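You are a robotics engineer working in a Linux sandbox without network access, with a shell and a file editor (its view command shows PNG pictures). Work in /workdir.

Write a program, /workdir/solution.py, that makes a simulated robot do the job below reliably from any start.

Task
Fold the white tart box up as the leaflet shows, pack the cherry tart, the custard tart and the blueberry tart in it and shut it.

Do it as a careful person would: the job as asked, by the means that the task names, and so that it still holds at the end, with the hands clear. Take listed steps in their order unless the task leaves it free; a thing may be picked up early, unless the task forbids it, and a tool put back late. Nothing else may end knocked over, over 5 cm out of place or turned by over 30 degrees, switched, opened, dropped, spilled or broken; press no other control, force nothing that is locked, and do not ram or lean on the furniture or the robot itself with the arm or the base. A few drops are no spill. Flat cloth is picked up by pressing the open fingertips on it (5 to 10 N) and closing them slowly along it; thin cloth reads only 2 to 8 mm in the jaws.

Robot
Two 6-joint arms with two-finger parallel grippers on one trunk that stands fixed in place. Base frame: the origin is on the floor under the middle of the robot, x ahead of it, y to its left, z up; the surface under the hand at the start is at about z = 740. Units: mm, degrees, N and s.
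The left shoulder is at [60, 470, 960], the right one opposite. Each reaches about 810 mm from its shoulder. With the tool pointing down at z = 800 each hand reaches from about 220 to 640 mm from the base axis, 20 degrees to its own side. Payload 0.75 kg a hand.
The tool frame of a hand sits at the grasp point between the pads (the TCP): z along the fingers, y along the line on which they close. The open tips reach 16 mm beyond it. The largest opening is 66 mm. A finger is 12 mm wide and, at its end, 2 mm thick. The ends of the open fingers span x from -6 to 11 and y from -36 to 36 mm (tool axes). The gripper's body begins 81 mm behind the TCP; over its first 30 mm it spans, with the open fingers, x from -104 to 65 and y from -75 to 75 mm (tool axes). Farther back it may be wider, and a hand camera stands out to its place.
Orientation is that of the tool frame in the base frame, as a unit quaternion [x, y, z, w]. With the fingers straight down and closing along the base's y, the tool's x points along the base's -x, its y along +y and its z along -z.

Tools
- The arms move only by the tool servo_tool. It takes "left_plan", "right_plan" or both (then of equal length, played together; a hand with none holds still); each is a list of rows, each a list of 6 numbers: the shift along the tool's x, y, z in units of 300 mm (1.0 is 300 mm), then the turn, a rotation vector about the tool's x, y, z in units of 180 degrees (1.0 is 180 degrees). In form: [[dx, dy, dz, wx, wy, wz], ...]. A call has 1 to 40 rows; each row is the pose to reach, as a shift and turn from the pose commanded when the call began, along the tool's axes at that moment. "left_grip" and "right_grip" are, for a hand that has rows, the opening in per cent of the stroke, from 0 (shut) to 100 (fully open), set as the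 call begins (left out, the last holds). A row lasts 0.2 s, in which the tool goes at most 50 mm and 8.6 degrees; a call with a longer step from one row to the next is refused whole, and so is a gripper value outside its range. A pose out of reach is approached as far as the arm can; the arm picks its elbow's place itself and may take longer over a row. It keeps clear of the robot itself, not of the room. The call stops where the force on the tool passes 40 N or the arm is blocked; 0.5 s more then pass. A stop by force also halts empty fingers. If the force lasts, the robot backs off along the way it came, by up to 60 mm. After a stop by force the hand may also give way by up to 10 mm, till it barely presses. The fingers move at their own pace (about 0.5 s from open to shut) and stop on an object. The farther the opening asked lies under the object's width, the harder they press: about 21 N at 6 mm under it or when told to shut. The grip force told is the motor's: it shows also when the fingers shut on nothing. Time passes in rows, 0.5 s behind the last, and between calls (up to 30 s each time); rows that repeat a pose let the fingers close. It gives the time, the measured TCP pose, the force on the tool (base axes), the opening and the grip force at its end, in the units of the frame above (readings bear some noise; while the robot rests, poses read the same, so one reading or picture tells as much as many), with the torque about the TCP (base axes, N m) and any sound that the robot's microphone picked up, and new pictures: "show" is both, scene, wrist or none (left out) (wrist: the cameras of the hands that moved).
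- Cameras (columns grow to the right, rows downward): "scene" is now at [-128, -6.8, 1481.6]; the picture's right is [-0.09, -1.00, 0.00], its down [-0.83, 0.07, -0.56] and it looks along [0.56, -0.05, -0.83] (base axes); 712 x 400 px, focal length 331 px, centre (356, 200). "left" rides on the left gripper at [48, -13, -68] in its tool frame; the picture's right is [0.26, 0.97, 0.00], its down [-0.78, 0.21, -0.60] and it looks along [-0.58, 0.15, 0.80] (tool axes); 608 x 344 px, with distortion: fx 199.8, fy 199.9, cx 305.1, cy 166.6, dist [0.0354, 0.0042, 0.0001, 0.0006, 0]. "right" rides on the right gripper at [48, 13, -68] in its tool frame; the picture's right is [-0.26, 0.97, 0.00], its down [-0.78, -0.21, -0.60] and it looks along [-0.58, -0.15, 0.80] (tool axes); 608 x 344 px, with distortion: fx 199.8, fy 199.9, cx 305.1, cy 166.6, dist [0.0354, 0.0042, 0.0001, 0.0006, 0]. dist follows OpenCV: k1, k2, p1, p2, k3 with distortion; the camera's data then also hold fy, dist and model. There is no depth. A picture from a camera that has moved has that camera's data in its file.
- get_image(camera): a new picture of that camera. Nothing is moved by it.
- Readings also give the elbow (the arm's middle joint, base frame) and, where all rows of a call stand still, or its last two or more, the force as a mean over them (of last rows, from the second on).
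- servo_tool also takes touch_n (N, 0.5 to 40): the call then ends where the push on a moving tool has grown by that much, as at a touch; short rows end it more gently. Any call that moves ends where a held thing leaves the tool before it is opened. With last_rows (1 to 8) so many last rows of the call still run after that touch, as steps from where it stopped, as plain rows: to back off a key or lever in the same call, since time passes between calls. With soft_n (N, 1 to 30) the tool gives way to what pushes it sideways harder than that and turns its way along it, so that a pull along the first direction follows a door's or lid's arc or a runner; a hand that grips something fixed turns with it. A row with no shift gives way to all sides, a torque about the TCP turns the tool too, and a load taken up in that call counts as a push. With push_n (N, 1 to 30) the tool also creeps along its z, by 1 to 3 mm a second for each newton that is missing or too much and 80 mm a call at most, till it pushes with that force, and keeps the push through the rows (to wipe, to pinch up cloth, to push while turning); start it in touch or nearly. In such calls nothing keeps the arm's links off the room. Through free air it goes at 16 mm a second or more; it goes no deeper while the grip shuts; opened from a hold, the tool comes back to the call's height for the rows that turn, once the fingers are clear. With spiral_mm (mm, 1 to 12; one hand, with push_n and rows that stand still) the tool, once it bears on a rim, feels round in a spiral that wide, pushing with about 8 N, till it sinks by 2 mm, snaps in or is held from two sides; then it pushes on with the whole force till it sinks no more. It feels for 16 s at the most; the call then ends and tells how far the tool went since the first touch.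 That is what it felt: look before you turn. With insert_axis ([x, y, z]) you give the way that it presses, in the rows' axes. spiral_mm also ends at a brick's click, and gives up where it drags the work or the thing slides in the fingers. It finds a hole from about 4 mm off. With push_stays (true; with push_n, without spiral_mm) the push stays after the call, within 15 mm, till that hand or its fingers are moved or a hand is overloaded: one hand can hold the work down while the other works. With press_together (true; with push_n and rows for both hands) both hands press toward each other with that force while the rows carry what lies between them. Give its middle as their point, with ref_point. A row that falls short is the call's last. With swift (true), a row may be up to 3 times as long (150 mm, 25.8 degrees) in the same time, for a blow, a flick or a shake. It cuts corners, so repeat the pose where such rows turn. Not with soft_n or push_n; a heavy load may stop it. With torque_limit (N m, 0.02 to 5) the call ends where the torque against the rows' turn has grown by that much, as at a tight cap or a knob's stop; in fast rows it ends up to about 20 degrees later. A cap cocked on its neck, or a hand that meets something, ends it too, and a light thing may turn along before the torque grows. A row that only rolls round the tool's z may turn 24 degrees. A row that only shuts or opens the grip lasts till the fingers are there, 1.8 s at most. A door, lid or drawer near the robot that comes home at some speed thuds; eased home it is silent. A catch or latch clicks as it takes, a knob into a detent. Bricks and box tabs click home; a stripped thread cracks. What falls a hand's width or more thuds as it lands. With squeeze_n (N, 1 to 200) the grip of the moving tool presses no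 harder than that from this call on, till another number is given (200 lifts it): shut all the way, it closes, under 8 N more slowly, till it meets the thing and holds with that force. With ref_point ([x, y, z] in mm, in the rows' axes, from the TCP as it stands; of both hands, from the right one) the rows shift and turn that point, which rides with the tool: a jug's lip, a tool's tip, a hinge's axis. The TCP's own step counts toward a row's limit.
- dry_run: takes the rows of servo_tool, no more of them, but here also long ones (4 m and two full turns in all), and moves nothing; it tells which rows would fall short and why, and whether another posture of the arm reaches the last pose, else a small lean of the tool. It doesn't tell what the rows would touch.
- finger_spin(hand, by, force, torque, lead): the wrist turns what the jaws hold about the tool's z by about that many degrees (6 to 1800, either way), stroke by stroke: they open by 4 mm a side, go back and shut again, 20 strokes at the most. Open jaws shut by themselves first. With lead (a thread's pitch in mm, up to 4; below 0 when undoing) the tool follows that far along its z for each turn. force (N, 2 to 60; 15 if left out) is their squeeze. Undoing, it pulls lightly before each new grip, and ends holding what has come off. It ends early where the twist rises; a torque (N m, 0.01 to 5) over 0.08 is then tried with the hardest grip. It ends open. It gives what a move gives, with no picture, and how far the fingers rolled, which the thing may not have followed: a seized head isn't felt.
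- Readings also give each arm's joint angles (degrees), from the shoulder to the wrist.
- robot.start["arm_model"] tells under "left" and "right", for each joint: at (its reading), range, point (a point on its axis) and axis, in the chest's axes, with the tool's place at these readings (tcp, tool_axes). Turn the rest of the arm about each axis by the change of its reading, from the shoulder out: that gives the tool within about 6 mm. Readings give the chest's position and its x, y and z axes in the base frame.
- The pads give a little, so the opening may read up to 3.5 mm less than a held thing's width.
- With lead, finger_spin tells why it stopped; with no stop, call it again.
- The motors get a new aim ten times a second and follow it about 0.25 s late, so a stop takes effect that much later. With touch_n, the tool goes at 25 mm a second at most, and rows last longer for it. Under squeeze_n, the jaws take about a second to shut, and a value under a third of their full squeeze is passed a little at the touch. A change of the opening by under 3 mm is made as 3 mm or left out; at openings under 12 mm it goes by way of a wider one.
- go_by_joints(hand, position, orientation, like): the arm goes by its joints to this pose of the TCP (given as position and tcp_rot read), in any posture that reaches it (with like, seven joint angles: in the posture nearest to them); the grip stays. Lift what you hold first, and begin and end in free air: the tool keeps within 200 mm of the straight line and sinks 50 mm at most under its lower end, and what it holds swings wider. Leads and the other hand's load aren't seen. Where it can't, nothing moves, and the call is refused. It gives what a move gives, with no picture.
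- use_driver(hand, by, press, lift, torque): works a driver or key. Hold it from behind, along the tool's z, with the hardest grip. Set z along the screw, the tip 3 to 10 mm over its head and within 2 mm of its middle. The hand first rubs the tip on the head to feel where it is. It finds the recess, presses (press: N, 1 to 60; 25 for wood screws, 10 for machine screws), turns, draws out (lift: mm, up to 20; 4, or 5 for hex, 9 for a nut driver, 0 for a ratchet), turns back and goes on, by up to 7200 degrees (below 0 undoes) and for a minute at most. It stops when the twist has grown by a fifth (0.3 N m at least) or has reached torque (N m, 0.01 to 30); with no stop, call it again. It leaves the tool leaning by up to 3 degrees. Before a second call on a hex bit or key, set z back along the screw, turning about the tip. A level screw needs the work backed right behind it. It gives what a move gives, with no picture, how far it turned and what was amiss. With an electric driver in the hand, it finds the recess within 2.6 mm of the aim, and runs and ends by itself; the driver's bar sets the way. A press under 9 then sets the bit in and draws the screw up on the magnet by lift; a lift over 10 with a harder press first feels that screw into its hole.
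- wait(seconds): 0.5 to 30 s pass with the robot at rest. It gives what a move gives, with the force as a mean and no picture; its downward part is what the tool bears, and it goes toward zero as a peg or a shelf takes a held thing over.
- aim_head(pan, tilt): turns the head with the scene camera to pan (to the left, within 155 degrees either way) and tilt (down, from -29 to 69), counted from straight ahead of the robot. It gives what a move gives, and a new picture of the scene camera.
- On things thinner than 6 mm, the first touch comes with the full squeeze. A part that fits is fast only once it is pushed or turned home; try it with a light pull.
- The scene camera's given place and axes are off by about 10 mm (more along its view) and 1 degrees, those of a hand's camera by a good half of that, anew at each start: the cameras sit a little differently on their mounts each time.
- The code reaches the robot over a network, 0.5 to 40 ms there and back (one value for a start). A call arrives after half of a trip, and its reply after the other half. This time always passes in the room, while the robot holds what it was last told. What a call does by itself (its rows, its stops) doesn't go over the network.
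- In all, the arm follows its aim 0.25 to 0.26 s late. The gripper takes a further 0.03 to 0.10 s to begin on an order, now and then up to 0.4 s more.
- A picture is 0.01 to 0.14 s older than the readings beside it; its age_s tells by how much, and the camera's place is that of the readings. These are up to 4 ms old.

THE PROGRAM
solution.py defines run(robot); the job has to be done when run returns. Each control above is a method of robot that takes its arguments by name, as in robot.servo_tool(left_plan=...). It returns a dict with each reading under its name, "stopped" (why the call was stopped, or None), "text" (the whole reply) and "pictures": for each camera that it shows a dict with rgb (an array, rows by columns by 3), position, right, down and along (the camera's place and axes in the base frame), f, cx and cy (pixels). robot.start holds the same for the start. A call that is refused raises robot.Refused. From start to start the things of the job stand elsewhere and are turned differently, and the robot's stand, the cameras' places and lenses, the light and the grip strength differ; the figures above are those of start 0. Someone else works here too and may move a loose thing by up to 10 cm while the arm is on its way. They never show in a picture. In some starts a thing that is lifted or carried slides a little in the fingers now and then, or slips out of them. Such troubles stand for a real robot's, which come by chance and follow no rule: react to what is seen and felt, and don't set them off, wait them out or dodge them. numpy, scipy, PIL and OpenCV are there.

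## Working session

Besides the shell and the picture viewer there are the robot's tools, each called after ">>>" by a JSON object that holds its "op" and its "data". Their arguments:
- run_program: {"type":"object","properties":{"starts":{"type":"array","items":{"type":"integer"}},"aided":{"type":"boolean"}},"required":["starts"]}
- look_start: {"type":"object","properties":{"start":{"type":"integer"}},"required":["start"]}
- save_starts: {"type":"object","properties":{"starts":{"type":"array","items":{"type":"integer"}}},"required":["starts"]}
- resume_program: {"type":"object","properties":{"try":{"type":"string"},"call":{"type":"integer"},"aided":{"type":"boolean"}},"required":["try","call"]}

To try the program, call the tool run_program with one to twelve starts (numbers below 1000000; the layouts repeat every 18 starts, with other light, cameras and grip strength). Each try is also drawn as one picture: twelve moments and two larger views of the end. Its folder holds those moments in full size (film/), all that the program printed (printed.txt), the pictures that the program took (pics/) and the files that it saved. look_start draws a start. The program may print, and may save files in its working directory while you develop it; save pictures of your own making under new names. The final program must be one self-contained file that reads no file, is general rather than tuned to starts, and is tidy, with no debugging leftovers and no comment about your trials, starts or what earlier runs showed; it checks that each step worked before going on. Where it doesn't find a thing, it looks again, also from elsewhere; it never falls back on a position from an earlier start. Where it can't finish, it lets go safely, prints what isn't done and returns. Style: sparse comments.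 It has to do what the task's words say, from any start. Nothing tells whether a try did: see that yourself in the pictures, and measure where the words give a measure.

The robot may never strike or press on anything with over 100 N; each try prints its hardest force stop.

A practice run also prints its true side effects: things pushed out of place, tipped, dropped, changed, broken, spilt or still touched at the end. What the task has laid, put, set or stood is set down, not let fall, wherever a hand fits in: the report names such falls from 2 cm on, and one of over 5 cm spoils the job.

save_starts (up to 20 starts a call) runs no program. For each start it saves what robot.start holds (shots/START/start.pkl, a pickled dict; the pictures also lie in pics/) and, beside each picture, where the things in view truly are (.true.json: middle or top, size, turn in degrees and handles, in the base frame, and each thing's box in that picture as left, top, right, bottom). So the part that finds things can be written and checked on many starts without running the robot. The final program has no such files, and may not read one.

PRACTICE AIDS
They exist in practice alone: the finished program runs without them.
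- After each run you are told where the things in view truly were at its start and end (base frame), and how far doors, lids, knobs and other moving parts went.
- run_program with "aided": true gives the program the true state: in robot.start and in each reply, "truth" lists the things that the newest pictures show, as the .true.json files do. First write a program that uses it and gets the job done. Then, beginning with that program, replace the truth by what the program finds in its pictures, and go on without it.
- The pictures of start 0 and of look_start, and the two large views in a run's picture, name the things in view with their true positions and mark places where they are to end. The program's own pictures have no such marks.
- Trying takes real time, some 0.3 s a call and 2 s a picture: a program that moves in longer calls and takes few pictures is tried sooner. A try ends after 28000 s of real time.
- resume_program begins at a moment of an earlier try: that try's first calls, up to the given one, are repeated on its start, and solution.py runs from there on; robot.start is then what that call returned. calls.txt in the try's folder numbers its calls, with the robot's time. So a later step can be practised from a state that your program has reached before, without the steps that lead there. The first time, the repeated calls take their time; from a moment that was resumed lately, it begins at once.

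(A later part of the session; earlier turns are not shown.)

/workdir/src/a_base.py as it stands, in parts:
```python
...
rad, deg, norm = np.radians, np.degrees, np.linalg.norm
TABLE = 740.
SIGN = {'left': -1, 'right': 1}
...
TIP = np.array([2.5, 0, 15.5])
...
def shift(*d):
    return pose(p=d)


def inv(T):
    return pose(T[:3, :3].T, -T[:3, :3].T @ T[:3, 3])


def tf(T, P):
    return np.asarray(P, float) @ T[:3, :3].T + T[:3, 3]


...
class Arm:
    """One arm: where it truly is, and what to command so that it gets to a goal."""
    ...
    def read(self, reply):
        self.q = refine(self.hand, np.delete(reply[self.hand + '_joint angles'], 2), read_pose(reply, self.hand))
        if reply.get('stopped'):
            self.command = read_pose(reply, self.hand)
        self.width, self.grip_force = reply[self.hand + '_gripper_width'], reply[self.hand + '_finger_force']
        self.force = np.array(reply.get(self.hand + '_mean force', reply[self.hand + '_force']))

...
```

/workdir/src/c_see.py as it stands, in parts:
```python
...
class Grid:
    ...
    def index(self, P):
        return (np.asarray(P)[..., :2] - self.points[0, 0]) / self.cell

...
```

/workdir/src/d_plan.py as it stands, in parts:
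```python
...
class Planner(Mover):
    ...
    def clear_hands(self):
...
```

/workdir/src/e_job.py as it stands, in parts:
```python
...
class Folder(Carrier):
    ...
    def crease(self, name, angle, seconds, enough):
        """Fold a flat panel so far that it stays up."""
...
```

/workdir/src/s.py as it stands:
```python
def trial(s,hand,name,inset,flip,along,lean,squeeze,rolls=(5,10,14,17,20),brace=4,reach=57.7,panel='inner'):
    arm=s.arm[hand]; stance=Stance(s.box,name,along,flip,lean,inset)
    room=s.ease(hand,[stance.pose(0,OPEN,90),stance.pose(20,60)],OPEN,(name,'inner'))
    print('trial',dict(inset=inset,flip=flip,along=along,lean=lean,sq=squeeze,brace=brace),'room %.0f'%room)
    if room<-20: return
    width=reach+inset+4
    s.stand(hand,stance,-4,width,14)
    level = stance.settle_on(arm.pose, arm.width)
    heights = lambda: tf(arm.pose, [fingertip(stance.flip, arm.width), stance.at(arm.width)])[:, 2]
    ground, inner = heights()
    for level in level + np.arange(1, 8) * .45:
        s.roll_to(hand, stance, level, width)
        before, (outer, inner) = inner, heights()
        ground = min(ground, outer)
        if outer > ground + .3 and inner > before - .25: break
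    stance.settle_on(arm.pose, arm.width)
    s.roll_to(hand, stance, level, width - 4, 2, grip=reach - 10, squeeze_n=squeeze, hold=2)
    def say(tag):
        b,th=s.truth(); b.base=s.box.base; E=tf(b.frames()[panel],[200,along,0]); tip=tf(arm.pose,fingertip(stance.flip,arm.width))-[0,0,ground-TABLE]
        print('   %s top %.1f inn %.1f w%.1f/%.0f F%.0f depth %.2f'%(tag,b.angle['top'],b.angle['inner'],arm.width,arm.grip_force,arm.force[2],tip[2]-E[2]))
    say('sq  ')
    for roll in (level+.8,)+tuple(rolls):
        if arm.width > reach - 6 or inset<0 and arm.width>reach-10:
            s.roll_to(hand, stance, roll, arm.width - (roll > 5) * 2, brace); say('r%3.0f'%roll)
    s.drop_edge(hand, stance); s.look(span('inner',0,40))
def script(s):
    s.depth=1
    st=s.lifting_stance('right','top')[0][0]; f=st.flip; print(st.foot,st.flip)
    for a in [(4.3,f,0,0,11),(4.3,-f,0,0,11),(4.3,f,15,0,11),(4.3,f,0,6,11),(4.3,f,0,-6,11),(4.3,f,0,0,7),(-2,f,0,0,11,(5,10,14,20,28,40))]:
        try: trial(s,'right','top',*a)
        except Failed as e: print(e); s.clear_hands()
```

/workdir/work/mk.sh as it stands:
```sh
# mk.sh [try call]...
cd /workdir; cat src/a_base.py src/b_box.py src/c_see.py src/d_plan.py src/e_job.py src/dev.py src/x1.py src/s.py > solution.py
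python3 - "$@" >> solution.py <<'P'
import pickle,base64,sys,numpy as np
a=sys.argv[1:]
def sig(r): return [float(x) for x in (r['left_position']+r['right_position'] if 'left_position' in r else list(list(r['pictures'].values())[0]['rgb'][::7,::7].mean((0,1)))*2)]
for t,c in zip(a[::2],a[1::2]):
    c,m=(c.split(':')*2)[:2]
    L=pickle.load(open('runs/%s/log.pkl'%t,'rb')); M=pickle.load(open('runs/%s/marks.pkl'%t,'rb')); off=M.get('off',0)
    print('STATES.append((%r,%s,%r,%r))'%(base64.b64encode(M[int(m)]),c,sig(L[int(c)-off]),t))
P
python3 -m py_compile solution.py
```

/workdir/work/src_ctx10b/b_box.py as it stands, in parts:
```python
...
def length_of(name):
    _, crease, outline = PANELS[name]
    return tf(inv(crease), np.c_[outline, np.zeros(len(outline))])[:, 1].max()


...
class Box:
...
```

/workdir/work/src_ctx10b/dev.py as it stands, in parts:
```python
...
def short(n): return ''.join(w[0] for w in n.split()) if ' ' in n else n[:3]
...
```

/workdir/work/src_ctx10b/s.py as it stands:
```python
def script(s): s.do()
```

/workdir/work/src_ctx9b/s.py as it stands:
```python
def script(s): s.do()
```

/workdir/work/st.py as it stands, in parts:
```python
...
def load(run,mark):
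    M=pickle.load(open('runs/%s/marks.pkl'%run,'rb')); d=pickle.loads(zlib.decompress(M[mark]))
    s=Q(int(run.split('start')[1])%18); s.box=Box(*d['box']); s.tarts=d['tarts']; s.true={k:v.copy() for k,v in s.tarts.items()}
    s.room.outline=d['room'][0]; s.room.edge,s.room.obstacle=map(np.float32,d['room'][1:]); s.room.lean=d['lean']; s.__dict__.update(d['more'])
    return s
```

>>> {"op": "resume_program", "data": {"try": "075_start59", "call": 300, "aided": true}}

```text
start 59: the program ran to its end; ended at 749 s after 231 calls; force stops 0; side effects: none; picture: runs/076_start59/film.png
truly, at the start (base frame, mm): white tart box middle [316.0, 259.0, 741.0], turned 33.0 degrees; cherry tart middle [455.0, -103.0, 751.0], turned -141.0 degrees; white tart box inside top [315.0, 260.0, 743.0], turned 33.0 degrees; custard tart middle [569.0, 186.0, 751.0], turned -167.0 degrees; blueberry tart middle [546.0, 27.0, 751.0], turned 23.0 degrees; white tart box right side middle [408.0, 319.0, 741.0], turned to -0.0 degrees (shut 90.0, open 0.0); leaflet middle [605.0, 429.0, 873.0], turned -46.0 degrees; white tart box right back ear middle [345.0, 415.0, 741.0], turned to 0.0 degrees (shut 90.0, open 0.0); white tart box right front ear middle [471.0, 223.0, 741.0], turned to -0.0 degrees (shut 90.0, open 0.0); white tart box back wall middle [252.0, 356.0, 741.0], turned to -0.0 degrees (shut 90.0, open 0.0); white tart box front wall middle [379.0, 162.0, 741.0], turned to -0.0 degrees (shut 90.0, open 0.0); white tart box wall top middle [395.0, 137.0, 741.0], turned to -0.0 degrees (shut 90.0, open 0.0); white tart box left front ear middle [286.0, 102.0, 741.0], turned to -0.0 degrees (shut 90.0, open 0.0); white tart box inner wall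 middle [412.0, 112.0, 741.0], turned to -0.0 degrees (shut 90.0, open 0.0); white tart box left side middle [223.0, 198.0, 741.0], turned to -0.0 degrees (shut 90.0, open 0.0); white tart box right lid wing middle [274.0, 506.0, 741.0], turned to 0.0 degrees (shut 90.0, open 0.0)
truly, at the end (base frame, mm): white tart box middle [413.0, 39.0, 742.0], turned 3.0 degrees; cherry tart middle [582.0, -193.0, 751.0], turned -156.0 degrees; white tart box inside top [413.0, 40.0, 743.0], turned 3.0 degrees; custard tart middle [569.0, 186.0, 751.0], turned -167.0 degrees; blueberry tart middle [549.0, 77.0, 751.0], turned 26.0 degrees; white tart box lid flap middle [393.0, 370.0, 742.0], turned to 0.0 degrees (shut 90.0, open 0.0); white tart box left lid wing middle [299.0, 262.0, 742.0], turned to 0.0 degrees (shut 90.0, open 0.0); white tart box lid middle [399.0, 264.0, 741.0], turned to 0.0 degrees (shut 90.0, open 0.0); leaflet middle [605.0, 429.0, 873.0], turned -46.0 degrees; white tart box right lid wing middle [499.0, 274.0, 742.0], turned to 0.0 degrees (shut 90.0, open 0.0); white tart box left back ear middle [306.0, 141.0, 769.0], turned to -37.3 degrees (shut 90.0, open 0.0); white tart box back wall middle [406.0, 154.0, 742.0], turned to -0.0 degrees (shut 90.0, open 0.0); white tart box inner wall middle [423.0, -136.0, 745.0], turned to 6.8 degrees (shut 90.0, open 0.0); white tart box right back ear middle [509.0, 153.0, 768.0], turned to -39.4 degrees (shut 90.0, open 0.0); white tart box left front ear middle [319.0, -76.0, 769.0], turned to -37.2 degrees (shut 90.0, open 0.0); white tart box wall top middle [421.0, -107.0, 742.0], turned to 0.5 degrees (shut 90.0, open 0.0)
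truly, parts that move: white tart box right side turns from 90 (shut) to 0 (open) degrees: -0 at the start, -0 to 158.9 on the way, 89.3 at the end; white tart box right back ear turns from 90 (shut) to 0 (open) degrees: 0 at the start, -71.8 to 0.3 on the way, -39.4 at the end; white tart box right front ear turns from 90 (shut) to 0 (open) degrees: -0 at the start, -71.8 to 0.3 on the way, -39.4 at the end; white tart box back wall turns from 90 (shut) to 0 (open) degrees: -0 at the start, -0 to 0.2 on the way, -0 at the end; white tart box front wall turns from 90 (shut) to 0 (open) degrees: -0 at the start, -0.1 to 0.2 on the way, -0 at the end; white tart box wall top turns from 90 (shut) to 0 (open) degrees: -0 at the start, -0 to 14.3 on the way, 0.5 at the end; white tart box left front ear turns from 90 (shut) to 0 (open) degrees: -0 at the start, -68.4 to 0.1 on the way, -37.2 at the end; white tart box inner wall turns from 90 (shut) to 0 (open) degrees: -0 at the start, -0.4 to 25.3 on the way, 6.8 at the end
': 0, 'sq': 11, 'brace': 4} room 43
   sq   top 0.4 inn -0.3 w62.9/10 F26 depth 0.94
   r -1 top 1.0 inn -0.0 w62.9/10 F28 depth 0.70
   r  5 top 4.0 inn 3.9 w62.5/9 F27 depth 0.58
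   r 10 top 6.8 inn 7.0 w62.1/9 F27 depth 0.58
   r 14 top 9.0 inn 9.6 w61.9/10 F27 depth 0.65
   r 17 top 10.7 inn 11.1 w61.6/10 F27 depth 0.44
   r 20 top 12.3 inn 13.1 w61.4/8 F29 depth 0.45
# 97 (419 28 -85) inn=0 err [ 7.2  1.4 -0. ] sh0.75
trial {'inset': 4.3, 'flip': 1, 'along': 0, 'lean': 6, 'sq': 11, 'brace': 4} room 46
   sq   top 0.5 inn -0.1 w63.1/9 F34 depth -0.10
   r -1 top 1.1 inn 0.1 w63.1/9 F22 depth -0.34
   r  5 top 4.4 inn 4.4 w62.7/10 F22 depth -0.27
   r 10 top 7.3 inn 7.5 w62.3/9 F25 depth -0.14
   r 14 top 9.6 inn 10.0 w61.9/9 F24 depth -0.33
   r 17 top 11.1 inn 11.5 w61.8/9 F25 depth -0.33
   r 20 top 12.6 inn 13.3 w61.6/9 F26 depth -0.38
# 129 (418 30 -85) inn=-0 err [7.7 0.9 0.1] sh0.73
trial {'inset': 4.3, 'flip': 1, 'along': 0, 'lean': -6, 'sq': 11, 'brace': 4} room 15
   sq   top 0.5 inn -0.4 w61.2/10 F34 depth 0.59
   r -1 top 0.9 inn 0.1 w61.2/9 F22 depth 0.44
   r  5 top 4.0 inn 3.9 w61.0/9 F23 depth 0.37
   r 10 top 6.6 inn 6.7 w60.6/9 F24 depth 0.54
   r 14 top 8.8 inn 9.1 w60.4/10 F25 depth 0.43
   r 17 top 10.4 inn 11.0 w60.2/9 F27 depth 0.46
   r 20 top 12.3 inn 12.8 w59.9/9 F26 depth 0.11
# 162 (418 34 -86) inn=0 err [7.3 1.2 0.1] sh0.78
trial {'inset': 4.3, 'flip': 1, 'along': 0, 'lean': 0, 'sq': 7, 'brace': 4} room 30
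   sq   top 0.4 inn -0.1 w62.5/9 F29 depth 0.25
   r -1 top 1.0 inn 0.3 w62.5/8 F30 depth 0.04
   r  5 top 4.3 inn 4.1 w62.3/8 F25 depth -0.22
   r 10 top 7.2 inn 7.1 w62.1/7 F26 depth 0.02
   r 14 top 9.5 inn 9.3 w61.8/6 F25 depth -0.17
   r 17 top 11.2 inn 10.9 w61.6/5 F26 depth -0.10
   r 20 top 12.9 inn 12.7 w61.4/5 F26 depth -0.23
# 197 (417 33 -86) inn=-0 err [7.8 1.1 0. ] sh0.73
trial {'inset': -2, 'flip': 1, 'along': 0, 'lean': 0, 'sq': 11, 'brace': 4} room 34
   sq   top 0.5 inn -0.2 w56.6/10 F26 depth 0.17
   r -2 top 1.0 inn 0.0 w56.6/10 F26 depth 0.08
   r  5 top 4.1 inn 3.9 w56.4/9 F26 depth -0.09
   r 10 top 6.7 inn 6.9 w56.2/10 F28 depth -0.04
   r 14 top 8.7 inn 8.9 w56.0/9 F27 depth -0.32
   r 20 top 11.6 inn 12.3 w55.9/10 F27 depth -0.15
   r 28 top 14.3 inn 18.1 w55.5/10 F27 depth -0.19
  NOTE 225 right hand out of reach, approached as far as the arm can: row 4 (row 4: joint 2 at its end (1 is at the shoulder); short by 4.0 mm and 3.0 degrees)
the right hand was stopped (out of reach)
calls 231 real 316
```

```bash
cd /workdir; head -20 runs/076_start59/printed.txt | cut -c1-150; export OMP_NUM_THREADS=1; python - <<'E'
exec(open('work/hd.py').read())
L=pickle.load(open('runs/076_start59/log.pkl','rb'))
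for i in (215,217,219,221,223,225,226): print(i,L[i].get('call'),L[i].get('right_joint angles'),L[i].get('right_elbow'))
print(L[225]['text'][-500:])
print(L[0].keys())
L=pickle.load(open('runs/075_start59/log.pkl','rb'))
print([(j['range']) for j in L[0]['arm_model']['right']['joints']] if 'joints' in L[0]['arm_model']['right'] else L[0]['arm_model']['right'])
for i in range(314,319): print(i,L[i].get('right_joint angles'),L[i]['clock'])
E
```

```text
state 075_start59 300
[ 0.  -4.3  0. ] 1
trial {'inset': 4.3, 'flip': 1, 'along': 0, 'lean': 0, 'sq': 11, 'brace': 4} room 32
# 4 (421 24 -84) err [7.4 1.2 0. ] sh0.77
   sq   top 0.3 inn -0.0 w63.1/10 F29 depth -0.25
   r -2 top 1.1 inn 0.1 w62.5/9 F27 depth 0.01
   r  5 top 4.6 inn 4.5 w62.3/10 F29 depth -0.23
   r 10 top 7.4 inn 7.4 w62.1/9 F28 depth -0.54
   r 14 top 9.6 inn 9.7 w61.8/9 F27 depth -0.27
   r 17 top 11.5 inn 11.8 w61.6/9 F29 depth -0.24
   r 20 top 13.0 inn 13.4 w61.4/9 F28 depth -0.43
# 30 (420 26 -84) inn=-0 err [ 7.5  1.3 -0.1] sh0.76
trial {'inset': 4.3, 'flip': -1, 'along': 0, 'lean': 0, 'sq': 11, 'brace': 4} room 29
   sq   top 0.4 inn -0.1 w61.6/9 F27 depth 0.27
   r -1 top 1.1 inn 0.2 w61.6/9 F27 depth 0.18
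   r  5 top 4.1 inn 4.1 w61.2/10 F27 depth 0.15
   r 10 top 6.9 inn 6.9 w61.0/9 F28 depth 0.07
   r 14 top 9.1 inn 9.4 w60.6/9 F27 depth 0.05
   r 17 top 10.9 inn 11.4 w60.4/10 F29 depth -0.24
   r 20 top 12.5 inn 12.9 w60.2/9 F28 depth -0.36
215 servo_tool [44.3, 47.6, 0.0, 74.8, -8.1, 62.7, -137.6] [247.1, -287.1, 1118.0]
217 servo_tool [46.0, 50.1, 0.0, 69.7, -12.1, 69.2, -134.4] [246.9, -277.0, 1106.7]
219 servo_tool [47.1, 52.2, 0.0, 65.8, -14.4, 73.9, -132.8] [246.1, -270.0, 1097.1]
221 servo_tool [48.8, 55.8, 0.0, 59.3, -18.2, 81.5, -130.7] [244.9, -258.1, 1079.1]
223 servo_tool [50.9, 61.8, 0.0, 48.7, -22.6, 92.2, -129.7] [244.0, -243.0, 1049.0]
225 servo_tool [52.6, 68.2, 0.0, 37.9, -26.8, 101.8, -130.1] [243.1, -231.2, 1016.0]
226 servo_tool [52.5, 68.1, 0.0, 37.8, -27.2, 102.5, -130.0] [243.0, -231.1, 1017.0]

right_gripper_width: 54.3
right_finger_force: 9.0
right_joint angles: [52.6, 68.2, 0.0, 37.9, -26.8, 101.8, -130.1]
right_elbow: [243.1, -231.2, 1016.0]
right hand out of reach, approached as far as the arm can: row 4 (row 4: joint 2 at its end (1 is at the shoulder); short by 4.0 mm and 3.0 degrees)
right joints allow a turn about the tool's z of: [300.0, -40.0]
chest position: [-0.3, 0.0, 959.9]
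chest axes: [[1.0, 0.0, 0.0002], [0.0, 1.0, 0.0], [-0.0002, 0.0, 1.0]]
head pan, tilt: [0.0, 56.1]
dict_keys(['stopped', 'text', 'clock', 'left_position', 'left_tcp_rot', 'left_force', 'left_wrist_torque', 'left_gripper_width', 'left_finger_force', 'left_joint angles', 'left_elbow', 'right_position', 'right_tcp_rot', 'right_force', 'right_wrist_torque', 'right_gripper_width', 'right_finger_force', 'right_joint angles', 'right_elbow', "left joints allow a turn about the tool's z of", 'chest position', 'chest axes', 'head pan, tilt', 'truth', 'pictures', 'arm_model'])
{'at': [63.65, 40.14, 0.0, 29.06, 0.01, 111.82, 63.45], 'range': [[-175.0, 175.0], [-104.0, 70.0], [0.0, 0.0], [2.0, 178.0], [-175.0, 175.0], [-105.0, 126.0], [-175.0, 175.0]], 'point': [[60.0, -470.0, -48.1], [60.0, -470.0, 0.0], [60.0, -470.0, 0.0], [166.0, -255.9, 190.9], [249.0, -88.3, 261.9], [290.5, -4.6, 297.4], [289.7, -6.2, 192.7]], 'axis': [[0.0, 0.0, 1.0], [-0.8961, 0.4438, 0.0], [0.0, 0.0, 0.0], [-0.8961, 0.4438, 0.0], [0.4149, 0.8377, 0.355], [-0.8961, 0.4438, 0.0002], [-0.0081, -0.016, -0.9998]], 'slides': [False, False, False, False, False, False, False], 'tcp': [289.0, -7.8, 97.7], 'tool_axes': [[-1.0, -0.0027, 0.0074], [-0.0028, 0.9999, -0.016], [-0.0074, -0.016, -0.9998]]}
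314 [44.2, 40.3, 0.0, 91.5, -12.8, 39.3, -136.1] 543.0
315 [44.5, 40.5, 0.0, 91.0, -13.3, 40.1, -135.3] 543.9
316 [49.9, 46.0, 0.0, 79.2, -25.9, 58.9, -125.5] 545.3
317 [54.3, 53.9, 0.0, 65.9, -32.6, 75.9, -123.0] 546.6
318 [54.6, 54.2, 0.0, 65.6, -32.8, 76.2, -123.0] 550.1
```

```bash
cd /workdir; export OMP_NUM_THREADS=1; cat > work/h7.py <<'E'
# statistics of pinch lifts
exec(open('work/hd.py').read())
def ft(side,w): return TIP+[0,side*w/2,0]
for r in sys.argv[1:]:
    L=pickle.load(open(r+'/log.pkl','rb')); box=None; true=None
    for i,e in enumerate(L[:-8]):
        if 'box' in e: box=Box(*e['box'])
        if 'true' in e: true=e['true']
        if e.get('call')!='servo_tool' or L[i-1].get('call')!='servo_tool': continue
        for h in SIGN:
            if not (e[h+'_finger_force']>5 and L[i-1][h+'_finger_force']<2 and e[h+'_gripper_width']>44 and norm(e[h+'_force'])>12 and e[h+'_position'][2]<TABLE+24): continue
            def st(j):
                A=Arm(h); A.cal=L[j]['cal'][h]; A.read(L[j]); return A
            A=st(i); mid=tf(A.pose,TIP)
            name=min(('far side','near side','inner','far wing','near wing','flap'),key=lambda n:norm((tf(inv(box.crease(n)),mid)-[0,22,0])*[.3,1,1]))
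            if true[1][name]>3: continue
            C=box.crease(name)@shift(0,0,-1.5)
            def tips(A):
                T=inv(C)@A.pose; return sorted([tf(T,ft(s,A.width)) for s in (1,-1)],key=lambda p:p[1]),T
            (pi,po),T=tips(A); g=min(tips(st(j))[0][1][2] for j in range(i-4,i) if L[j].get('call')=='servo_tool')
            seq=[]
            for j in range(i+1,i+5):
                if L[j].get('call')!='servo_tool': break
                B=st(j); (a,b),U=tips(B); seq.append('%.0f:%.0f/%.0f'%(deg(np.arctan2(U[1,2],-U[2,2])),B.width,B.grip_force))
            nxt=[x for x in L[i:] if 'true' in x][0]['true'][1][name]
            print(r[5:8]+r[-2:],'%3d'%i,h[0],'%3s'%short(name),'flip%+d'%np.sign(T[1,1]),'lean%+3.0f yaw%+3.0f'%(deg(np.arcsin(T[0,2])),deg(np.arcsin(T[0,1]))),'ins%4.1f'%(A.width-length_of(name)+3*(name=='inner')),'up%+.1f d%.1f'%(po[2]-g,pi[2]-g),'f%.0f'%A.grip_force,'-> %2.0f'%nxt,*seq)
E
(python work/h7.py runs/075_* > /tmp/a.txt & python work/h7.py runs/070_* > /tmp/b.txt; wait); cat /tmp/a.txt /tmp/b.txt | sort -k4,4 -s | awk '{print}' | cut -c1-125 | grep -E " (fs|ns|inn) "
```

```text
07555  66 l  fs flip+1 lean +6 yaw +0 ins 7.7 up+0.5 d2.8 f11 ->  2 -2:61/11 17:44/0
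07555  91 l  fs flip+1 lean +6 yaw +0 ins 6.0 up+0.2 d2.4 f11 -> 29 -1:59/11 18:58/10 37:56/11 53:50/11
07557  84 l  fs flip+1 lean +5 yaw +1 ins 7.7 up+1.2 d3.0 f10 -> 26 -1:61/10 18:60/10 37:57/10 53:50/10
07559  66 l  fs flip+1 lean +0 yaw -0 ins 8.9 up+0.6 d2.5 f10 -> 28 -1:62/9 18:61/9 37:58/9 53:53/8
07561  66 l  fs flip+1 lean -0 yaw +0 ins 6.5 up+1.2 d3.2 f10 ->  6 -1:60/11 18:58/9 37:40/0
07563  65 l  fs flip+1 lean +0 yaw +1 ins 7.0 up+0.4 d2.7 f10 -> 27 -1:60/10 18:59/10 37:56/9 53:49/9
07565  67 l  fs flip+1 lean -0 yaw +0 ins 6.9 up+0.8 d3.1 f10 ->  6 -1:60/10 19:59/10 37:44/0
07566  81 l  fs flip+1 lean+12 yaw +0 ins 6.2 up+1.4 d3.2 f9 ->  9 -1:59/10 19:58/10 36:40/0
07567  65 l  fs flip+1 lean -0 yaw +0 ins 5.7 up+1.1 d3.2 f9 -> 28 -1:59/9 18:58/10 37:56/9 53:52/10
07569  79 l  fs flip+1 lean +0 yaw -0 ins 7.6 up+1.0 d2.6 f9 ->  5 -1:61/9 18:60/9 36:44/0
07570  60 l  fs flip+1 lean +0 yaw +0 ins 8.4 up+0.8 d3.0 f9 -> 12 -1:62/9 18:60/9 36:44/0
07036  64 l  fs flip+1 lean +0 yaw +0 ins 6.6 up+0.4 d3.0 f9 -> 31 -2:59/10 18:58/10 37:56/9 53:53/9
07038  65 l  fs flip+1 lean +0 yaw +0 ins 7.3 up+1.5 d3.8 f10 -> 27 -1:60/10 18:59/9 37:56/9 53:50/10
07040 104 l  fs flip+1 lean+12 yaw +1 ins 6.5 up+1.1 d2.6 f10 -> 20 -1:60/9 18:58/9 37:56/9 52:41/0
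07041  65 l  fs flip+1 lean +0 yaw +0 ins 1.7 up+0.5 d3.1 f6 -> 27 -2:52/10 18:51/9 37:50/10 53:50/9
07042  66 l  fs flip+1 lean -0 yaw -0 ins 8.4 up+0.8 d3.1 f9 -> 30 -1:62/9 19:60/10 36:58/9 53:54/8
07043  65 l  fs flip+1 lean -0 yaw +0 ins 6.7 up+1.2 d3.2 f11 ->  6 -1:60/11 18:59/10 37:42/0
07044  84 l  fs flip+1 lean+11 yaw +1 ins 6.7 up+1.3 d2.8 f9 ->  4 -1:60/9 18:43/0
07047  81 l  fs flip+1 lean -0 yaw +0 ins 9.6 up+1.0 d3.2 f11 -> 19 -1:63/11 19:61/10 38:55/9 53:45/0
07048  78 l  fs flip+1 lean+12 yaw +0 ins 6.6 up+1.3 d3.5 f10 -> 15 -1:60/10 19:58/9 36:41/0
07050  85 l  fs flip-1 lean+11 yaw -1 ins 5.9 up+1.0 d2.8 f9 -> 29 -1:59/10 18:58/9 37:54/9 53:50/10
07053 101 l  fs flip+1 lean +0 yaw +0 ins 9.2 up+0.9 d3.1 f11 -> 27 -1:62/11 19:61/10 37:57/10 53:49/9
07557 243 l  ns flip+1 lean-12 yaw -0 ins 9.0 up+0.7 d2.3 f10 -> 27 -1:62/9 18:61/10 37:58/9 53:49/10
07559 236 l  ns flip+1 lean-12 yaw +0 ins 7.2 up-0.1 d2.5 f9 -> 33 -1:60/9 18:59/9 37:57/9 53:54/9
07561 289 l  ns flip+1 lean-12 yaw +0 ins 8.4 up+0.8 d2.3 f10 -> 28 -0:62/10 19:60/10 38:52/8 53:50/10
07563 245 l  ns flip+1 lean-12 yaw +0 ins 6.3 up+0.7 d2.8 f8 -> 30 -1:60/9 19:58/10 37:56/9 53:52/10
07564 222 l  ns flip+1 lean -6 yaw -0 ins 8.8 up+0.4 d2.6 f8 ->  3 -1:62/9 18:44/0
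07564 247 l  ns flip+1 lean -6 yaw -0 ins 8.8 up+0.8 d2.6 f10 -> 32 -1:62/10 18:61/10 37:56/9 53:53/12
07565 262 l  ns flip+1 lean-12 yaw -0 ins 7.9 up+0.3 d1.9 f9 -> 32 -1:61/9 18:60/10 37:57/9 53:54/9
07566 235 l  ns flip+1 lean-12 yaw -1 ins 9.2 up+0.5 d2.0 f10 -> 19 -1:62/10 18:61/9 37:56/8 50:42/0
07567 209 l  ns flip-1 lean -0 yaw +0 ins 7.1 up+0.2 d2.8 f9 -> 26 -2:60/9 18:59/10 37:57/10 53:52/8
07569 324 l  ns flip+1 lean-12 yaw +0 ins 7.6 up+0.8 d3.1 f9 -> 22 -1:60/8 18:59/9 37:57/9 52:46/0
07570 337 l  ns flip-1 lean -1 yaw -1 ins10.2 up+0.4 d2.6 f9 -> 10 -0:63/9 20:62/9 38:43/0
07036 227 l  ns flip+1 lean-12 yaw -0 ins 9.2 up+0.9 d2.8 f10 -> 22 -1:62/10 18:61/9 37:58/8 53:43/0
07038 222 l  ns flip+1 lean-12 yaw -0 ins10.5 up+0.6 d2.1 f10 -> 22 -0:64/9 18:62/10 36:59/8 52:41/0
07040 219 l  ns flip+1 lean -0 yaw -0 ins 7.4 up+1.0 d3.2 f9 -> 29 -2:60/9 19:59/9 37:56/8 53:52/8
07041 238 l  ns flip+1 lean-12 yaw -1 ins 7.2 up+1.1 d3.0 f9 -> 18 -1:60/10 19:59/10 37:56/8 46:46/0
07042 190 l  ns flip+1 lean-12 yaw -0 ins 6.7 up+0.5 d2.7 f9 ->  5 -1:60/9 19:58/9 37:42/0
07043 280 l  ns flip+1 lean-12 yaw -0 ins 8.2 up+0.3 d2.4 f11 -> 26 -1:61/11 19:58/10 38:49/11 54:49/10
07044 215 l  ns flip+1 lean-12 yaw +0 ins 8.6 up+0.3 d2.2 f9 -> 26 -1:62/9 19:60/10 37:57/8 53:52/7
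07046 260 l  ns flip+1 lean-12 yaw +1 ins 7.6 up+0.7 d2.4 f11 -> 27 -1:61/11 18:60/10 37:53/8 52:50/11
07047 310 l  ns flip+1 lean-12 yaw +0 ins 5.4 up+0.5 d1.9 f10 -> 26 -0:58/11 18:58/10 37:50/10 53:50/10
07048 209 l  ns flip+1 lean-13 yaw -0 ins 8.5 up+0.4 d2.1 f9 -> 30 -1:62/9 18:60/9 37:57/7 53:53/9
07050 282 l  ns flip+1 lean-12 yaw +0 ins 8.9 up+0.6 d2.6 f9 -> 28 -1:62/9 18:61/9 37:55/8 53:50/9
07053 319 l  ns flip+1 lean-12 yaw -1 ins 7.0 up+0.2 d2.2 f11 -> 32 -1:60/11 18:59/11 37:56/10 53:54/12
07557 325 r inn flip+1 lean -0 yaw -1 ins 7.8 up+0.9 d3.1 f9 -> 18 -1:59/10 15:58/10 29:57/10 41:54/9
07559 314 r inn flip+1 lean-12 yaw -1 ins13.0 up+0.1 d2.5 f9 -> -0 -2:64/9 14:63/8 27:50/0
07559 340 r inn flip+1 lean-12 yaw -0 ins10.8 up-0.2 d1.9 f9 -> -0 -1:62/10 14:61/10 27:46/0
07559 364 r inn flip+1 lean-12 yaw -0 ins10.4 up+0.2 d2.4 f12 -> -0 -1:61/12 14:60/12 27:46/0
07559 389 r inn flip+1 lean-12 yaw -1 ins10.8 up-0.1 d2.1 f12 -> -0 -1:62/12 14:47/0
07559 413 r inn flip+1 lean-12 yaw -0 ins11.1 up+0.8 d2.6 f12 -> -0 -1:62/12 14:60/0 27:46/0
07559 439 r inn flip+1 lean-12 yaw -1 ins10.9 up+0.4 d2.1 f12 -> -0 -1:62/13 14:61/11 27:46/0
07559 466 r inn flip+1 lean-12 yaw -0 ins 9.4 up+0.6 d2.5 f9 -> -0 -1:60/8 14:60/7 27:46/0
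07561 365 r inn flip+1 lean-12 yaw -0 ins10.2 up+0.6 d2.3 f10 -> 18 -1:61/10 14:60/10 28:59/10 40:56/8
07563 329 r inn flip+1 lean-12 yaw +0 ins10.5 up+0.9 d2.7 f10 -> 21 -1:62/10 14:61/10 28:59/11 40:57/10
07564 325 r inn flip+1 lean -6 yaw -1 ins13.4 up+0.6 d2.7 f9 -> 20 -2:64/8 14:64/8 28:62/8 40:60/8
07565 343 r inn flip+1 lean -0 yaw -2 ins 9.8 up+0.9 d2.8 f9 -> 18 -1:61/10 14:60/9 28:59/9 40:56/9
07566 345 r inn flip+1 lean-12 yaw -1 ins11.1 up+0.9 d2.3 f10 -> 18 -1:62/10 14:61/9 28:60/9 40:56/8
07567 333 r inn flip+1 lean -0 yaw -1 ins10.6 up+0.8 d2.6 f9 -> 20 -1:62/9 15:61/9 28:60/9 40:57/10
07569 426 r inn flip+1 lean-12 yaw -0 ins 8.9 up+0.2 d2.4 f10 -> 18 -1:60/10 14:59/9 28:58/9 41:55/8
07570 460 r inn flip-1 lean-12 yaw +1 ins13.0 up+0.9 d2.9 f9 -> 15 -1:64/10 14:63/9 28:62/9 41:58/8
07036 326 r inn flip+1 lean -6 yaw -0 ins11.7 up-0.2 d2.1 f10 -> 19 -1:63/9 14:62/9 29:60/9 40:58/8
07038 301 r inn flip+1 lean -0 yaw -2 ins10.9 up+0.6 d2.7 f9 -> 19 -1:62/9 14:61/9 27:60/10 40:56/9
07040 314 r inn flip+1 lean -0 yaw -1 ins11.7 up+0.2 d2.6 f9 -> 15 -1:63/9 14:62/9 28:60/8 40:55/7
07041 346 r inn flip+1 lean-12 yaw -1 ins 9.2 up+0.1 d2.6 f9 -> 19 -1:60/10 14:59/10 28:58/9 40:55/9
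07042 271 r inn flip+1 lean +0 yaw -0 ins13.3 up+0.6 d3.2 f9 -> 18 -1:64/9 14:61/9 28:59/10 40:55/9
07043 365 r inn flip+1 lean -6 yaw -0 ins11.9 up+0.9 d2.4 f11 -> 17 -1:63/10 14:62/11 28:60/10 40:56/10
07044 273 r inn flip+1 lean -0 yaw -1 ins13.0 up+1.1 d3.2 f10 -> 19 -1:64/9 14:63/9 28:62/10 40:60/8
07046 316 r inn flip+1 lean -0 yaw -2 ins11.0 up+0.3 d2.6 f10 -> 19 -1:62/11 14:61/10 28:56/8 40:53/11
07047 366 r inn flip+1 lean -0 yaw -1 ins 9.8 up+0.9 d2.7 f11 -> 13 -1:61/11 14:60/11 28:59/10 40:44/0
07048 264 r inn flip+1 lean -0 yaw -1 ins12.2 up+0.2 d2.5 f9 -> 19 -1:63/9 14:63/9 27:61/9 40:59/8
07050 339 r inn flip+1 lean +0 yaw -1 ins 9.9 up+0.8 d3.0 f9 -> 18 -1:61/9 14:60/9 28:59/10 40:57/7
07053 399 r inn flip+1 lean -0 yaw -1 ins10.2 up+0.7 d2.4 f11 -> 18 -1:61/11 14:60/9 28:59/11 40:55/10
```

```bash
cd /workdir; export OMP_NUM_THREADS=1; python - <<'E'
s=open('src/s.py').read()
s=s[:s.index('def script')]+'''def script(s):
    s.depth=1
    for a in [(4.3,1,0,-12,11,(14,28)),(4.3,1,0,-12,11,(5,10,14,17,20,22,24,26,28)),(-5,1,0,-12,11,(14,28)),(4.3,-1,0,-12,11,(14,28)),(4.3,1,0,-6,11,(14,28))]:
        try: trial(s,'right','top',*a)
        except Failed as e: print(e); s.clear_hands()
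        if s.box.angle['inner']>4: break
'''
s=s.replace("if arm.width > reach - 6 or inset<0 and arm.width>reach-10:","if arm.width > reach - 8:")
open('src/s.py','w').write(s)
E
bash work/mk.sh 075_start59 300
```

```text
(no output)
```

>>> {"op": "resume_program", "data": {"try": "075_start59", "call": 300, "aided": true}}

```text
start 59: the program ran to its end; ended at 701 s after 123 calls; force stops 0; side effects: none; picture: runs/077_start59/film.png
truly, at the start (base frame, mm): white tart box middle [316.0, 259.0, 741.0], turned 33.0 degrees; cherry tart middle [455.0, -103.0, 751.0], turned -141.0 degrees; white tart box inside top [315.0, 260.0, 743.0], turned 33.0 degrees; custard tart middle [569.0, 186.0, 751.0], turned -167.0 degrees; blueberry tart middle [546.0, 27.0, 751.0], turned 23.0 degrees; white tart box right side middle [408.0, 319.0, 741.0], turned to -0.0 degrees (shut 90.0, open 0.0); leaflet middle [605.0, 429.0, 873.0], turned -46.0 degrees; white tart box right back ear middle [345.0, 415.0, 741.0], turned to 0.0 degrees (shut 90.0, open 0.0); white tart box right front ear middle [471.0, 223.0, 741.0], turned to -0.0 degrees (shut 90.0, open 0.0); white tart box back wall middle [252.0, 356.0, 741.0], turned to -0.0 degrees (shut 90.0, open 0.0); white tart box front wall middle [379.0, 162.0, 741.0], turned to -0.0 degrees (shut 90.0, open 0.0); white tart box wall top middle [395.0, 137.0, 741.0], turned to -0.0 degrees (shut 90.0, open 0.0); white tart box left front ear middle [286.0, 102.0, 741.0], turned to -0.0 degrees (shut 90.0, open 0.0); white tart box inner wall middle [412.0, 112.0, 741.0], turned to -0.0 degrees (shut 90.0, open 0.0); white tart box left side middle [223.0, 198.0, 741.0], turned to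 -0.0 degrees (shut 90.0, open 0.0); white tart box right lid wing middle [274.0, 506.0, 741.0], turned to 0.0 degrees (shut 90.0, open 0.0)
truly, at the end (base frame, mm): white tart box middle [413.0, 43.0, 742.0], turned 5.0 degrees; white tart box inside top [413.0, 44.0, 743.0], turned 5.0 degrees; custard tart middle [569.0, 186.0, 751.0], turned -167.0 degrees; blueberry tart middle [549.0, 77.0, 751.0], turned 26.0 degrees; white tart box inner wall middle [428.0, -132.0, 745.0], turned to 8.1 degrees (shut 90.0, open 0.0); white tart box wall top middle [425.0, -103.0, 742.0], turned to 0.1 degrees (shut 90.0, open 0.0); white tart box front wall middle [423.0, -73.0, 742.0], turned to -0.0 degrees (shut 90.0, open 0.0); white tart box left front ear middle [322.0, -75.0, 769.0], turned to -37.2 degrees (shut 90.0, open 0.0); white tart box right front ear middle [525.0, -56.0, 768.0], turned to -39.4 degrees (shut 90.0, open 0.0); white tart box right side middle [497.0, 50.0, 768.0], turned to 89.3 degrees (shut 90.0, open 0.0); white tart box left side middle [331.0, 35.0, 768.0], turned to 93.5 degrees (shut 90.0, open 0.0); white tart box lid flap middle [384.0, 373.0, 742.0], turned to 0.0 degrees (shut 90.0, open 0.0); white tart box left lid wing middle [293.0, 263.0, 742.0], turned to 0.0 degrees (shut 90.0, open 0.0); white tart box lid middle [393.0, 268.0, 741.0], turned to 0.0 degrees (shut 90.0, open 0.0); white tart box back wall middle [403.0, 158.0, 742.0], turned to -0.0 degrees (shut 90.0, open 0.0); white tart box right back ear middle [506.0, 159.0, 768.0], turned to -39.4 degrees (shut 90.0, open 0.0)
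truly, parts that move: white tart box right side turns from 90 (shut) to 0 (open) degrees: -0 at the start, -0 to 89.3 on the way, 89.3 at the end; white tart box right back ear turns from 90 (shut) to 0 (open) degrees: 0 at the start, -39.4 to 0 on the way, -39.4 at the end; white tart box right front ear turns from 90 (shut) to 0 (open) degrees: -0 at the start, -39.4 to -0 on the way, -39.4 at the end; white tart box back wall turns from 90 (shut) to 0 (open) degrees: -0 at the start, -0 to -0 on the way, -0 at the end; white tart box front wall turns from 90 (shut) to 0 (open) degrees: -0 at the start, -0.1 to 0.2 on the way, -0 at the end; white tart box wall top turns from 90 (shut) to 0 (open) degrees: -0 at the start, -0.1 to 13.3 on the way, 0.1 at the end; white tart box left front ear turns from 90 (shut) to 0 (open) degrees: -0 at the start, -37.2 to -0 on the way, -37.2 at the end; white tart box inner wall turns from 90 (shut) to 0 (open) degrees: -0 at the start, -0.4 to 26 on the way, 8.1 at the end
state 075_start59 300
trial {'inset': 4.3, 'flip': 1, 'along': 0, 'lean': -12, 'sq': 11, 'brace': 4} room -7
# 4 (421 24 -84) err [7.3 1.2 0.1] sh0.79
   sq   top 0.2 inn -0.0 w64.4/10 F31 depth -0.04
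   r -2 top 0.3 inn -0.0 w64.2/9 F25 depth -0.18
   r 14 top 9.7 inn 9.9 w63.3/9 F23 depth -0.10
a pose is out of reach
trial {'inset': 4.3, 'flip': 1, 'along': 0, 'lean': -12, 'sq': 11, 'brace': 4} room -6
   sq   top 0.4 inn -0.1 w61.9/9 F29 depth 0.49
   r -1 top 0.9 inn 0.2 w61.9/9 F27 depth 0.44
   r  5 top 3.9 inn 3.9 w61.8/10 F26 depth 0.20
   r 10 top 6.7 inn 6.8 w61.6/9 F29 depth -0.15
   r 14 top 9.0 inn 9.4 w61.2/10 F28 depth -0.22
   r 17 top 10.6 inn 10.9 w61.0/10 F27 depth -0.03
   r 20 top 12.3 inn 12.8 w60.6/8 F27 depth -0.26
   r 22 top 13.3 inn 13.9 w60.4/9 F25 depth -0.34
  NOTE 54 right hand out of reach, approached as far as the arm can: row 2 (row 2: joint 2 at its end (1 is at the shoulder); short by 3.0 mm and 2.0 degrees)
the right hand was stopped (out of reach)
trial {'inset': -5, 'flip': 1, 'along': 0, 'lean': -12, 'sq': 11, 'brace': 4} room -0
   sq   top 0.2 inn -0.1 w53.6/10 F29 depth 0.45
   r -2 top 0.2 inn 0.2 w53.6/10 F26 depth 0.45
   r 14 top 4.5 inn 12.4 w53.0/9 F26 depth 0.02
  NOTE 81 right hand out of reach, approached as far as the arm can: row 5 (row 5: joint 2 at its end (1 is at the shoulder); short by 5.0 mm and 4.0 degrees)
the right hand was stopped (out of reach)
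trial {'inset': 4.3, 'flip': -1, 'along': 0, 'lean': -12, 'sq': 11, 'brace': 4} room -12
the box has moved
trial {'inset': 4.3, 'flip': 1, 'along': 0, 'lean': -6, 'sq': 11, 'brace': 4} room 13
   sq   top 0.5 inn 3.3 w62.5/9 F31 depth -3.00
   r -1 top 0.6 inn 4.4 w62.3/9 F26 depth -2.91
   r 14 top 8.5 inn 14.2 w61.6/10 F25 depth -3.79
   r 28 top 13.3 inn 26.0 w60.0/9 F24 depth -3.35
# 122 (413 43 -85) inn=8 err [7.2 1.1 0. ] sh0.74
calls 123 real 198
```

```bash
cd /workdir; export OMP_NUM_THREADS=1; sed -i 's/,0,-12,11,/,0,12,11,/g; s/(4.3,1,0,-6,11/(4.3,1,0,6,11/' src/s.py; tail -7 src/s.py; bash work/mk.sh 075_start59 300
```

```text
    s.drop_edge(hand, stance); s.look(span('inner',0,40))
def script(s):
    s.depth=1
    for a in [(4.3,1,0,12,11,(14,28)),(4.3,1,0,12,11,(5,10,14,17,20,22,24,26,28)),(-5,1,0,12,11,(14,28)),(4.3,-1,0,12,11,(14,28)),(4.3,1,0,6,11,(14,28))]:
        try: trial(s,'right','top',*a)
        except Failed as e: print(e); s.clear_hands()
        if s.box.angle['inner']>4: break
```

>>> {"op": "resume_program", "data": {"try": "075_start59", "call": 300, "aided": true}}

```text
start 59: the program ran to its end; ended at 618 s after 94 calls; force stops 0; side effects: none; picture: runs/078_start59/film.png
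truly, at the start (base frame, mm): white tart box middle [316.0, 259.0, 741.0], turned 33.0 degrees; cherry tart middle [455.0, -103.0, 751.0], turned -141.0 degrees; white tart box inside top [315.0, 260.0, 743.0], turned 33.0 degrees; custard tart middle [569.0, 186.0, 751.0], turned -167.0 degrees; blueberry tart middle [546.0, 27.0, 751.0], turned 23.0 degrees; white tart box right side middle [408.0, 319.0, 741.0], turned to -0.0 degrees (shut 90.0, open 0.0); leaflet middle [605.0, 429.0, 873.0], turned -46.0 degrees; white tart box right back ear middle [345.0, 415.0, 741.0], turned to 0.0 degrees (shut 90.0, open 0.0); white tart box right front ear middle [471.0, 223.0, 741.0], turned to -0.0 degrees (shut 90.0, open 0.0); white tart box back wall middle [252.0, 356.0, 741.0], turned to -0.0 degrees (shut 90.0, open 0.0); white tart box front wall middle [379.0, 162.0, 741.0], turned to -0.0 degrees (shut 90.0, open 0.0); white tart box wall top middle [395.0, 137.0, 741.0], turned to -0.0 degrees (shut 90.0, open 0.0); white tart box left front ear middle [286.0, 102.0, 741.0], turned to -0.0 degrees (shut 90.0, open 0.0); white tart box inner wall middle [412.0, 112.0, 741.0], turned to -0.0 degrees (shut 90.0, open 0.0); white tart box left side middle [223.0, 198.0, 741.0], turned to -0.0 degrees (shut 90.0, open 0.0); white tart box right lid wing middle [274.0, 506.0, 741.0], turned to 0.0 degrees (shut 90.0, open 0.0)
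truly, at the end (base frame, mm): white tart box middle [416.0, 23.0, 742.0], turned 5.0 degrees; white tart box inside top [416.0, 24.0, 743.0], turned 5.0 degrees; custard tart middle [569.0, 186.0, 751.0], turned -167.0 degrees; blueberry tart middle [549.0, 77.0, 751.0], turned 26.0 degrees; white tart box inner wall middle [432.0, -152.0, 745.0], turned to 6.8 degrees (shut 90.0, open 0.0); white tart box wall top middle [429.0, -123.0, 742.0], turned to -0.1 degrees (shut 90.0, open 0.0); white tart box front wall middle [427.0, -93.0, 742.0], turned to -0.1 degrees (shut 90.0, open 0.0); white tart box left front ear middle [326.0, -95.0, 769.0], turned to -37.2 degrees (shut 90.0, open 0.0); white tart box right front ear middle [528.0, -77.0, 768.0], turned to -39.4 degrees (shut 90.0, open 0.0); white tart box left side middle [334.0, 15.0, 768.0], turned to 93.5 degrees (shut 90.0, open 0.0); white tart box right side middle [500.0, 30.0, 768.0], turned to 89.3 degrees (shut 90.0, open 0.0); white tart box lid flap middle [388.0, 353.0, 742.0], turned to 0.0 degrees (shut 90.0, open 0.0); white tart box left lid wing middle [297.0, 243.0, 742.0], turned to 0.0 degrees (shut 90.0, open 0.0); white tart box back wall middle [406.0, 138.0, 742.0], turned to 0.0 degrees (shut 90.0, open 0.0); white tart box left back ear middle [307.0, 122.0, 769.0], turned to -37.3 degrees (shut 90.0, open 0.0); white tart box lid middle [397.0, 248.0, 741.0], turned to 0.0 degrees (shut 90.0, open 0.0)
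truly, parts that move: white tart box right side turns from 90 (shut) to 0 (open) degrees: -0 at the start, -0 to 89.3 on the way, 89.3 at the end; white tart box right back ear turns from 90 (shut) to 0 (open) degrees: 0 at the start, -39.4 to 0 on the way, -39.4 at the end; white tart box right front ear turns from 90 (shut) to 0 (open) degrees: -0 at the start, -39.4 to -0 on the way, -39.4 at the end; white tart box back wall turns from 90 (shut) to 0 (open) degrees: -0 at the start, -0 to -0 on the way, 0 at the end; white tart box front wall turns from 90 (shut) to 0 (open) degrees: -0 at the start, -0.1 to 0.2 on the way, -0.1 at the end; white tart box wall top turns from 90 (shut) to 0 (open) degrees: -0 at the start, -0.2 to 8.4 on the way, -0.1 at the end; white tart box left front ear turns from 90 (shut) to 0 (open) degrees: -0 at the start, -37.2 to -0 on the way, -37.2 at the end; white tart box inner wall turns from 90 (shut) to 0 (open) degrees: -0 at the start, -0.3 to 23.7 on the way, 6.8 at the end
state 075_start59 300
trial {'inset': 4.3, 'flip': 1, 'along': 0, 'lean': 12, 'sq': 11, 'brace': 4} room 36
# 4 (421 24 -84) err [7.6 1.2 0.1] sh0.74
   sq   top 0.5 inn -0.0 w63.5/9 F33 depth -0.35
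   r -1 top 1.1 inn 0.2 w63.3/10 F25 depth -0.39
   r 14 top 0.8 inn 0.1 w50.0/0 F21 depth 13.30
   r 28 top 0.8 inn 0.1 w45.4/0 F25 depth 23.09
# 30 (419 23 -84) inn=0 err [7.8 1.  0.2] sh0.72
trial {'inset': 4.3, 'flip': 1, 'along': 0, 'lean': 12, 'sq': 11, 'brace': 4} room 33
   sq   top 0.8 inn -0.0 w61.6/9 F34 depth -0.65
   r -1 top 1.2 inn 0.4 w61.6/9 F23 depth -0.67
   r  5 top 4.4 inn 4.4 w61.2/10 F24 depth -0.56
   r 10 top 7.2 inn 7.4 w61.0/9 F24 depth -0.70
   r 14 top 8.4 inn 9.0 w60.6/9 F26 depth 1.21
   r 17 top 0.4 inn -0.3 w47.5/0 F21 depth 16.03
# 64 (417 21 -85) inn=-0 err [7.8 0.7 0.2] sh0.71
trial {'inset': -5, 'flip': 1, 'along': 0, 'lean': 12, 'sq': 11, 'brace': 4} room 32
   sq   top 0.0 inn 0.0 w52.6/9 F35 depth 0.36
   r -2 top 0.0 inn 0.7 w52.6/9 F20 depth 0.15
   r 14 top 3.9 inn 12.5 w52.1/8 F22 depth -0.07
   r 28 top 7.3 inn 23.7 w51.1/10 F22 depth -0.63
# 93 (416 23 -85) inn=7 err [7.8 0.8 0.1] sh0.73
calls 94 real 125
```

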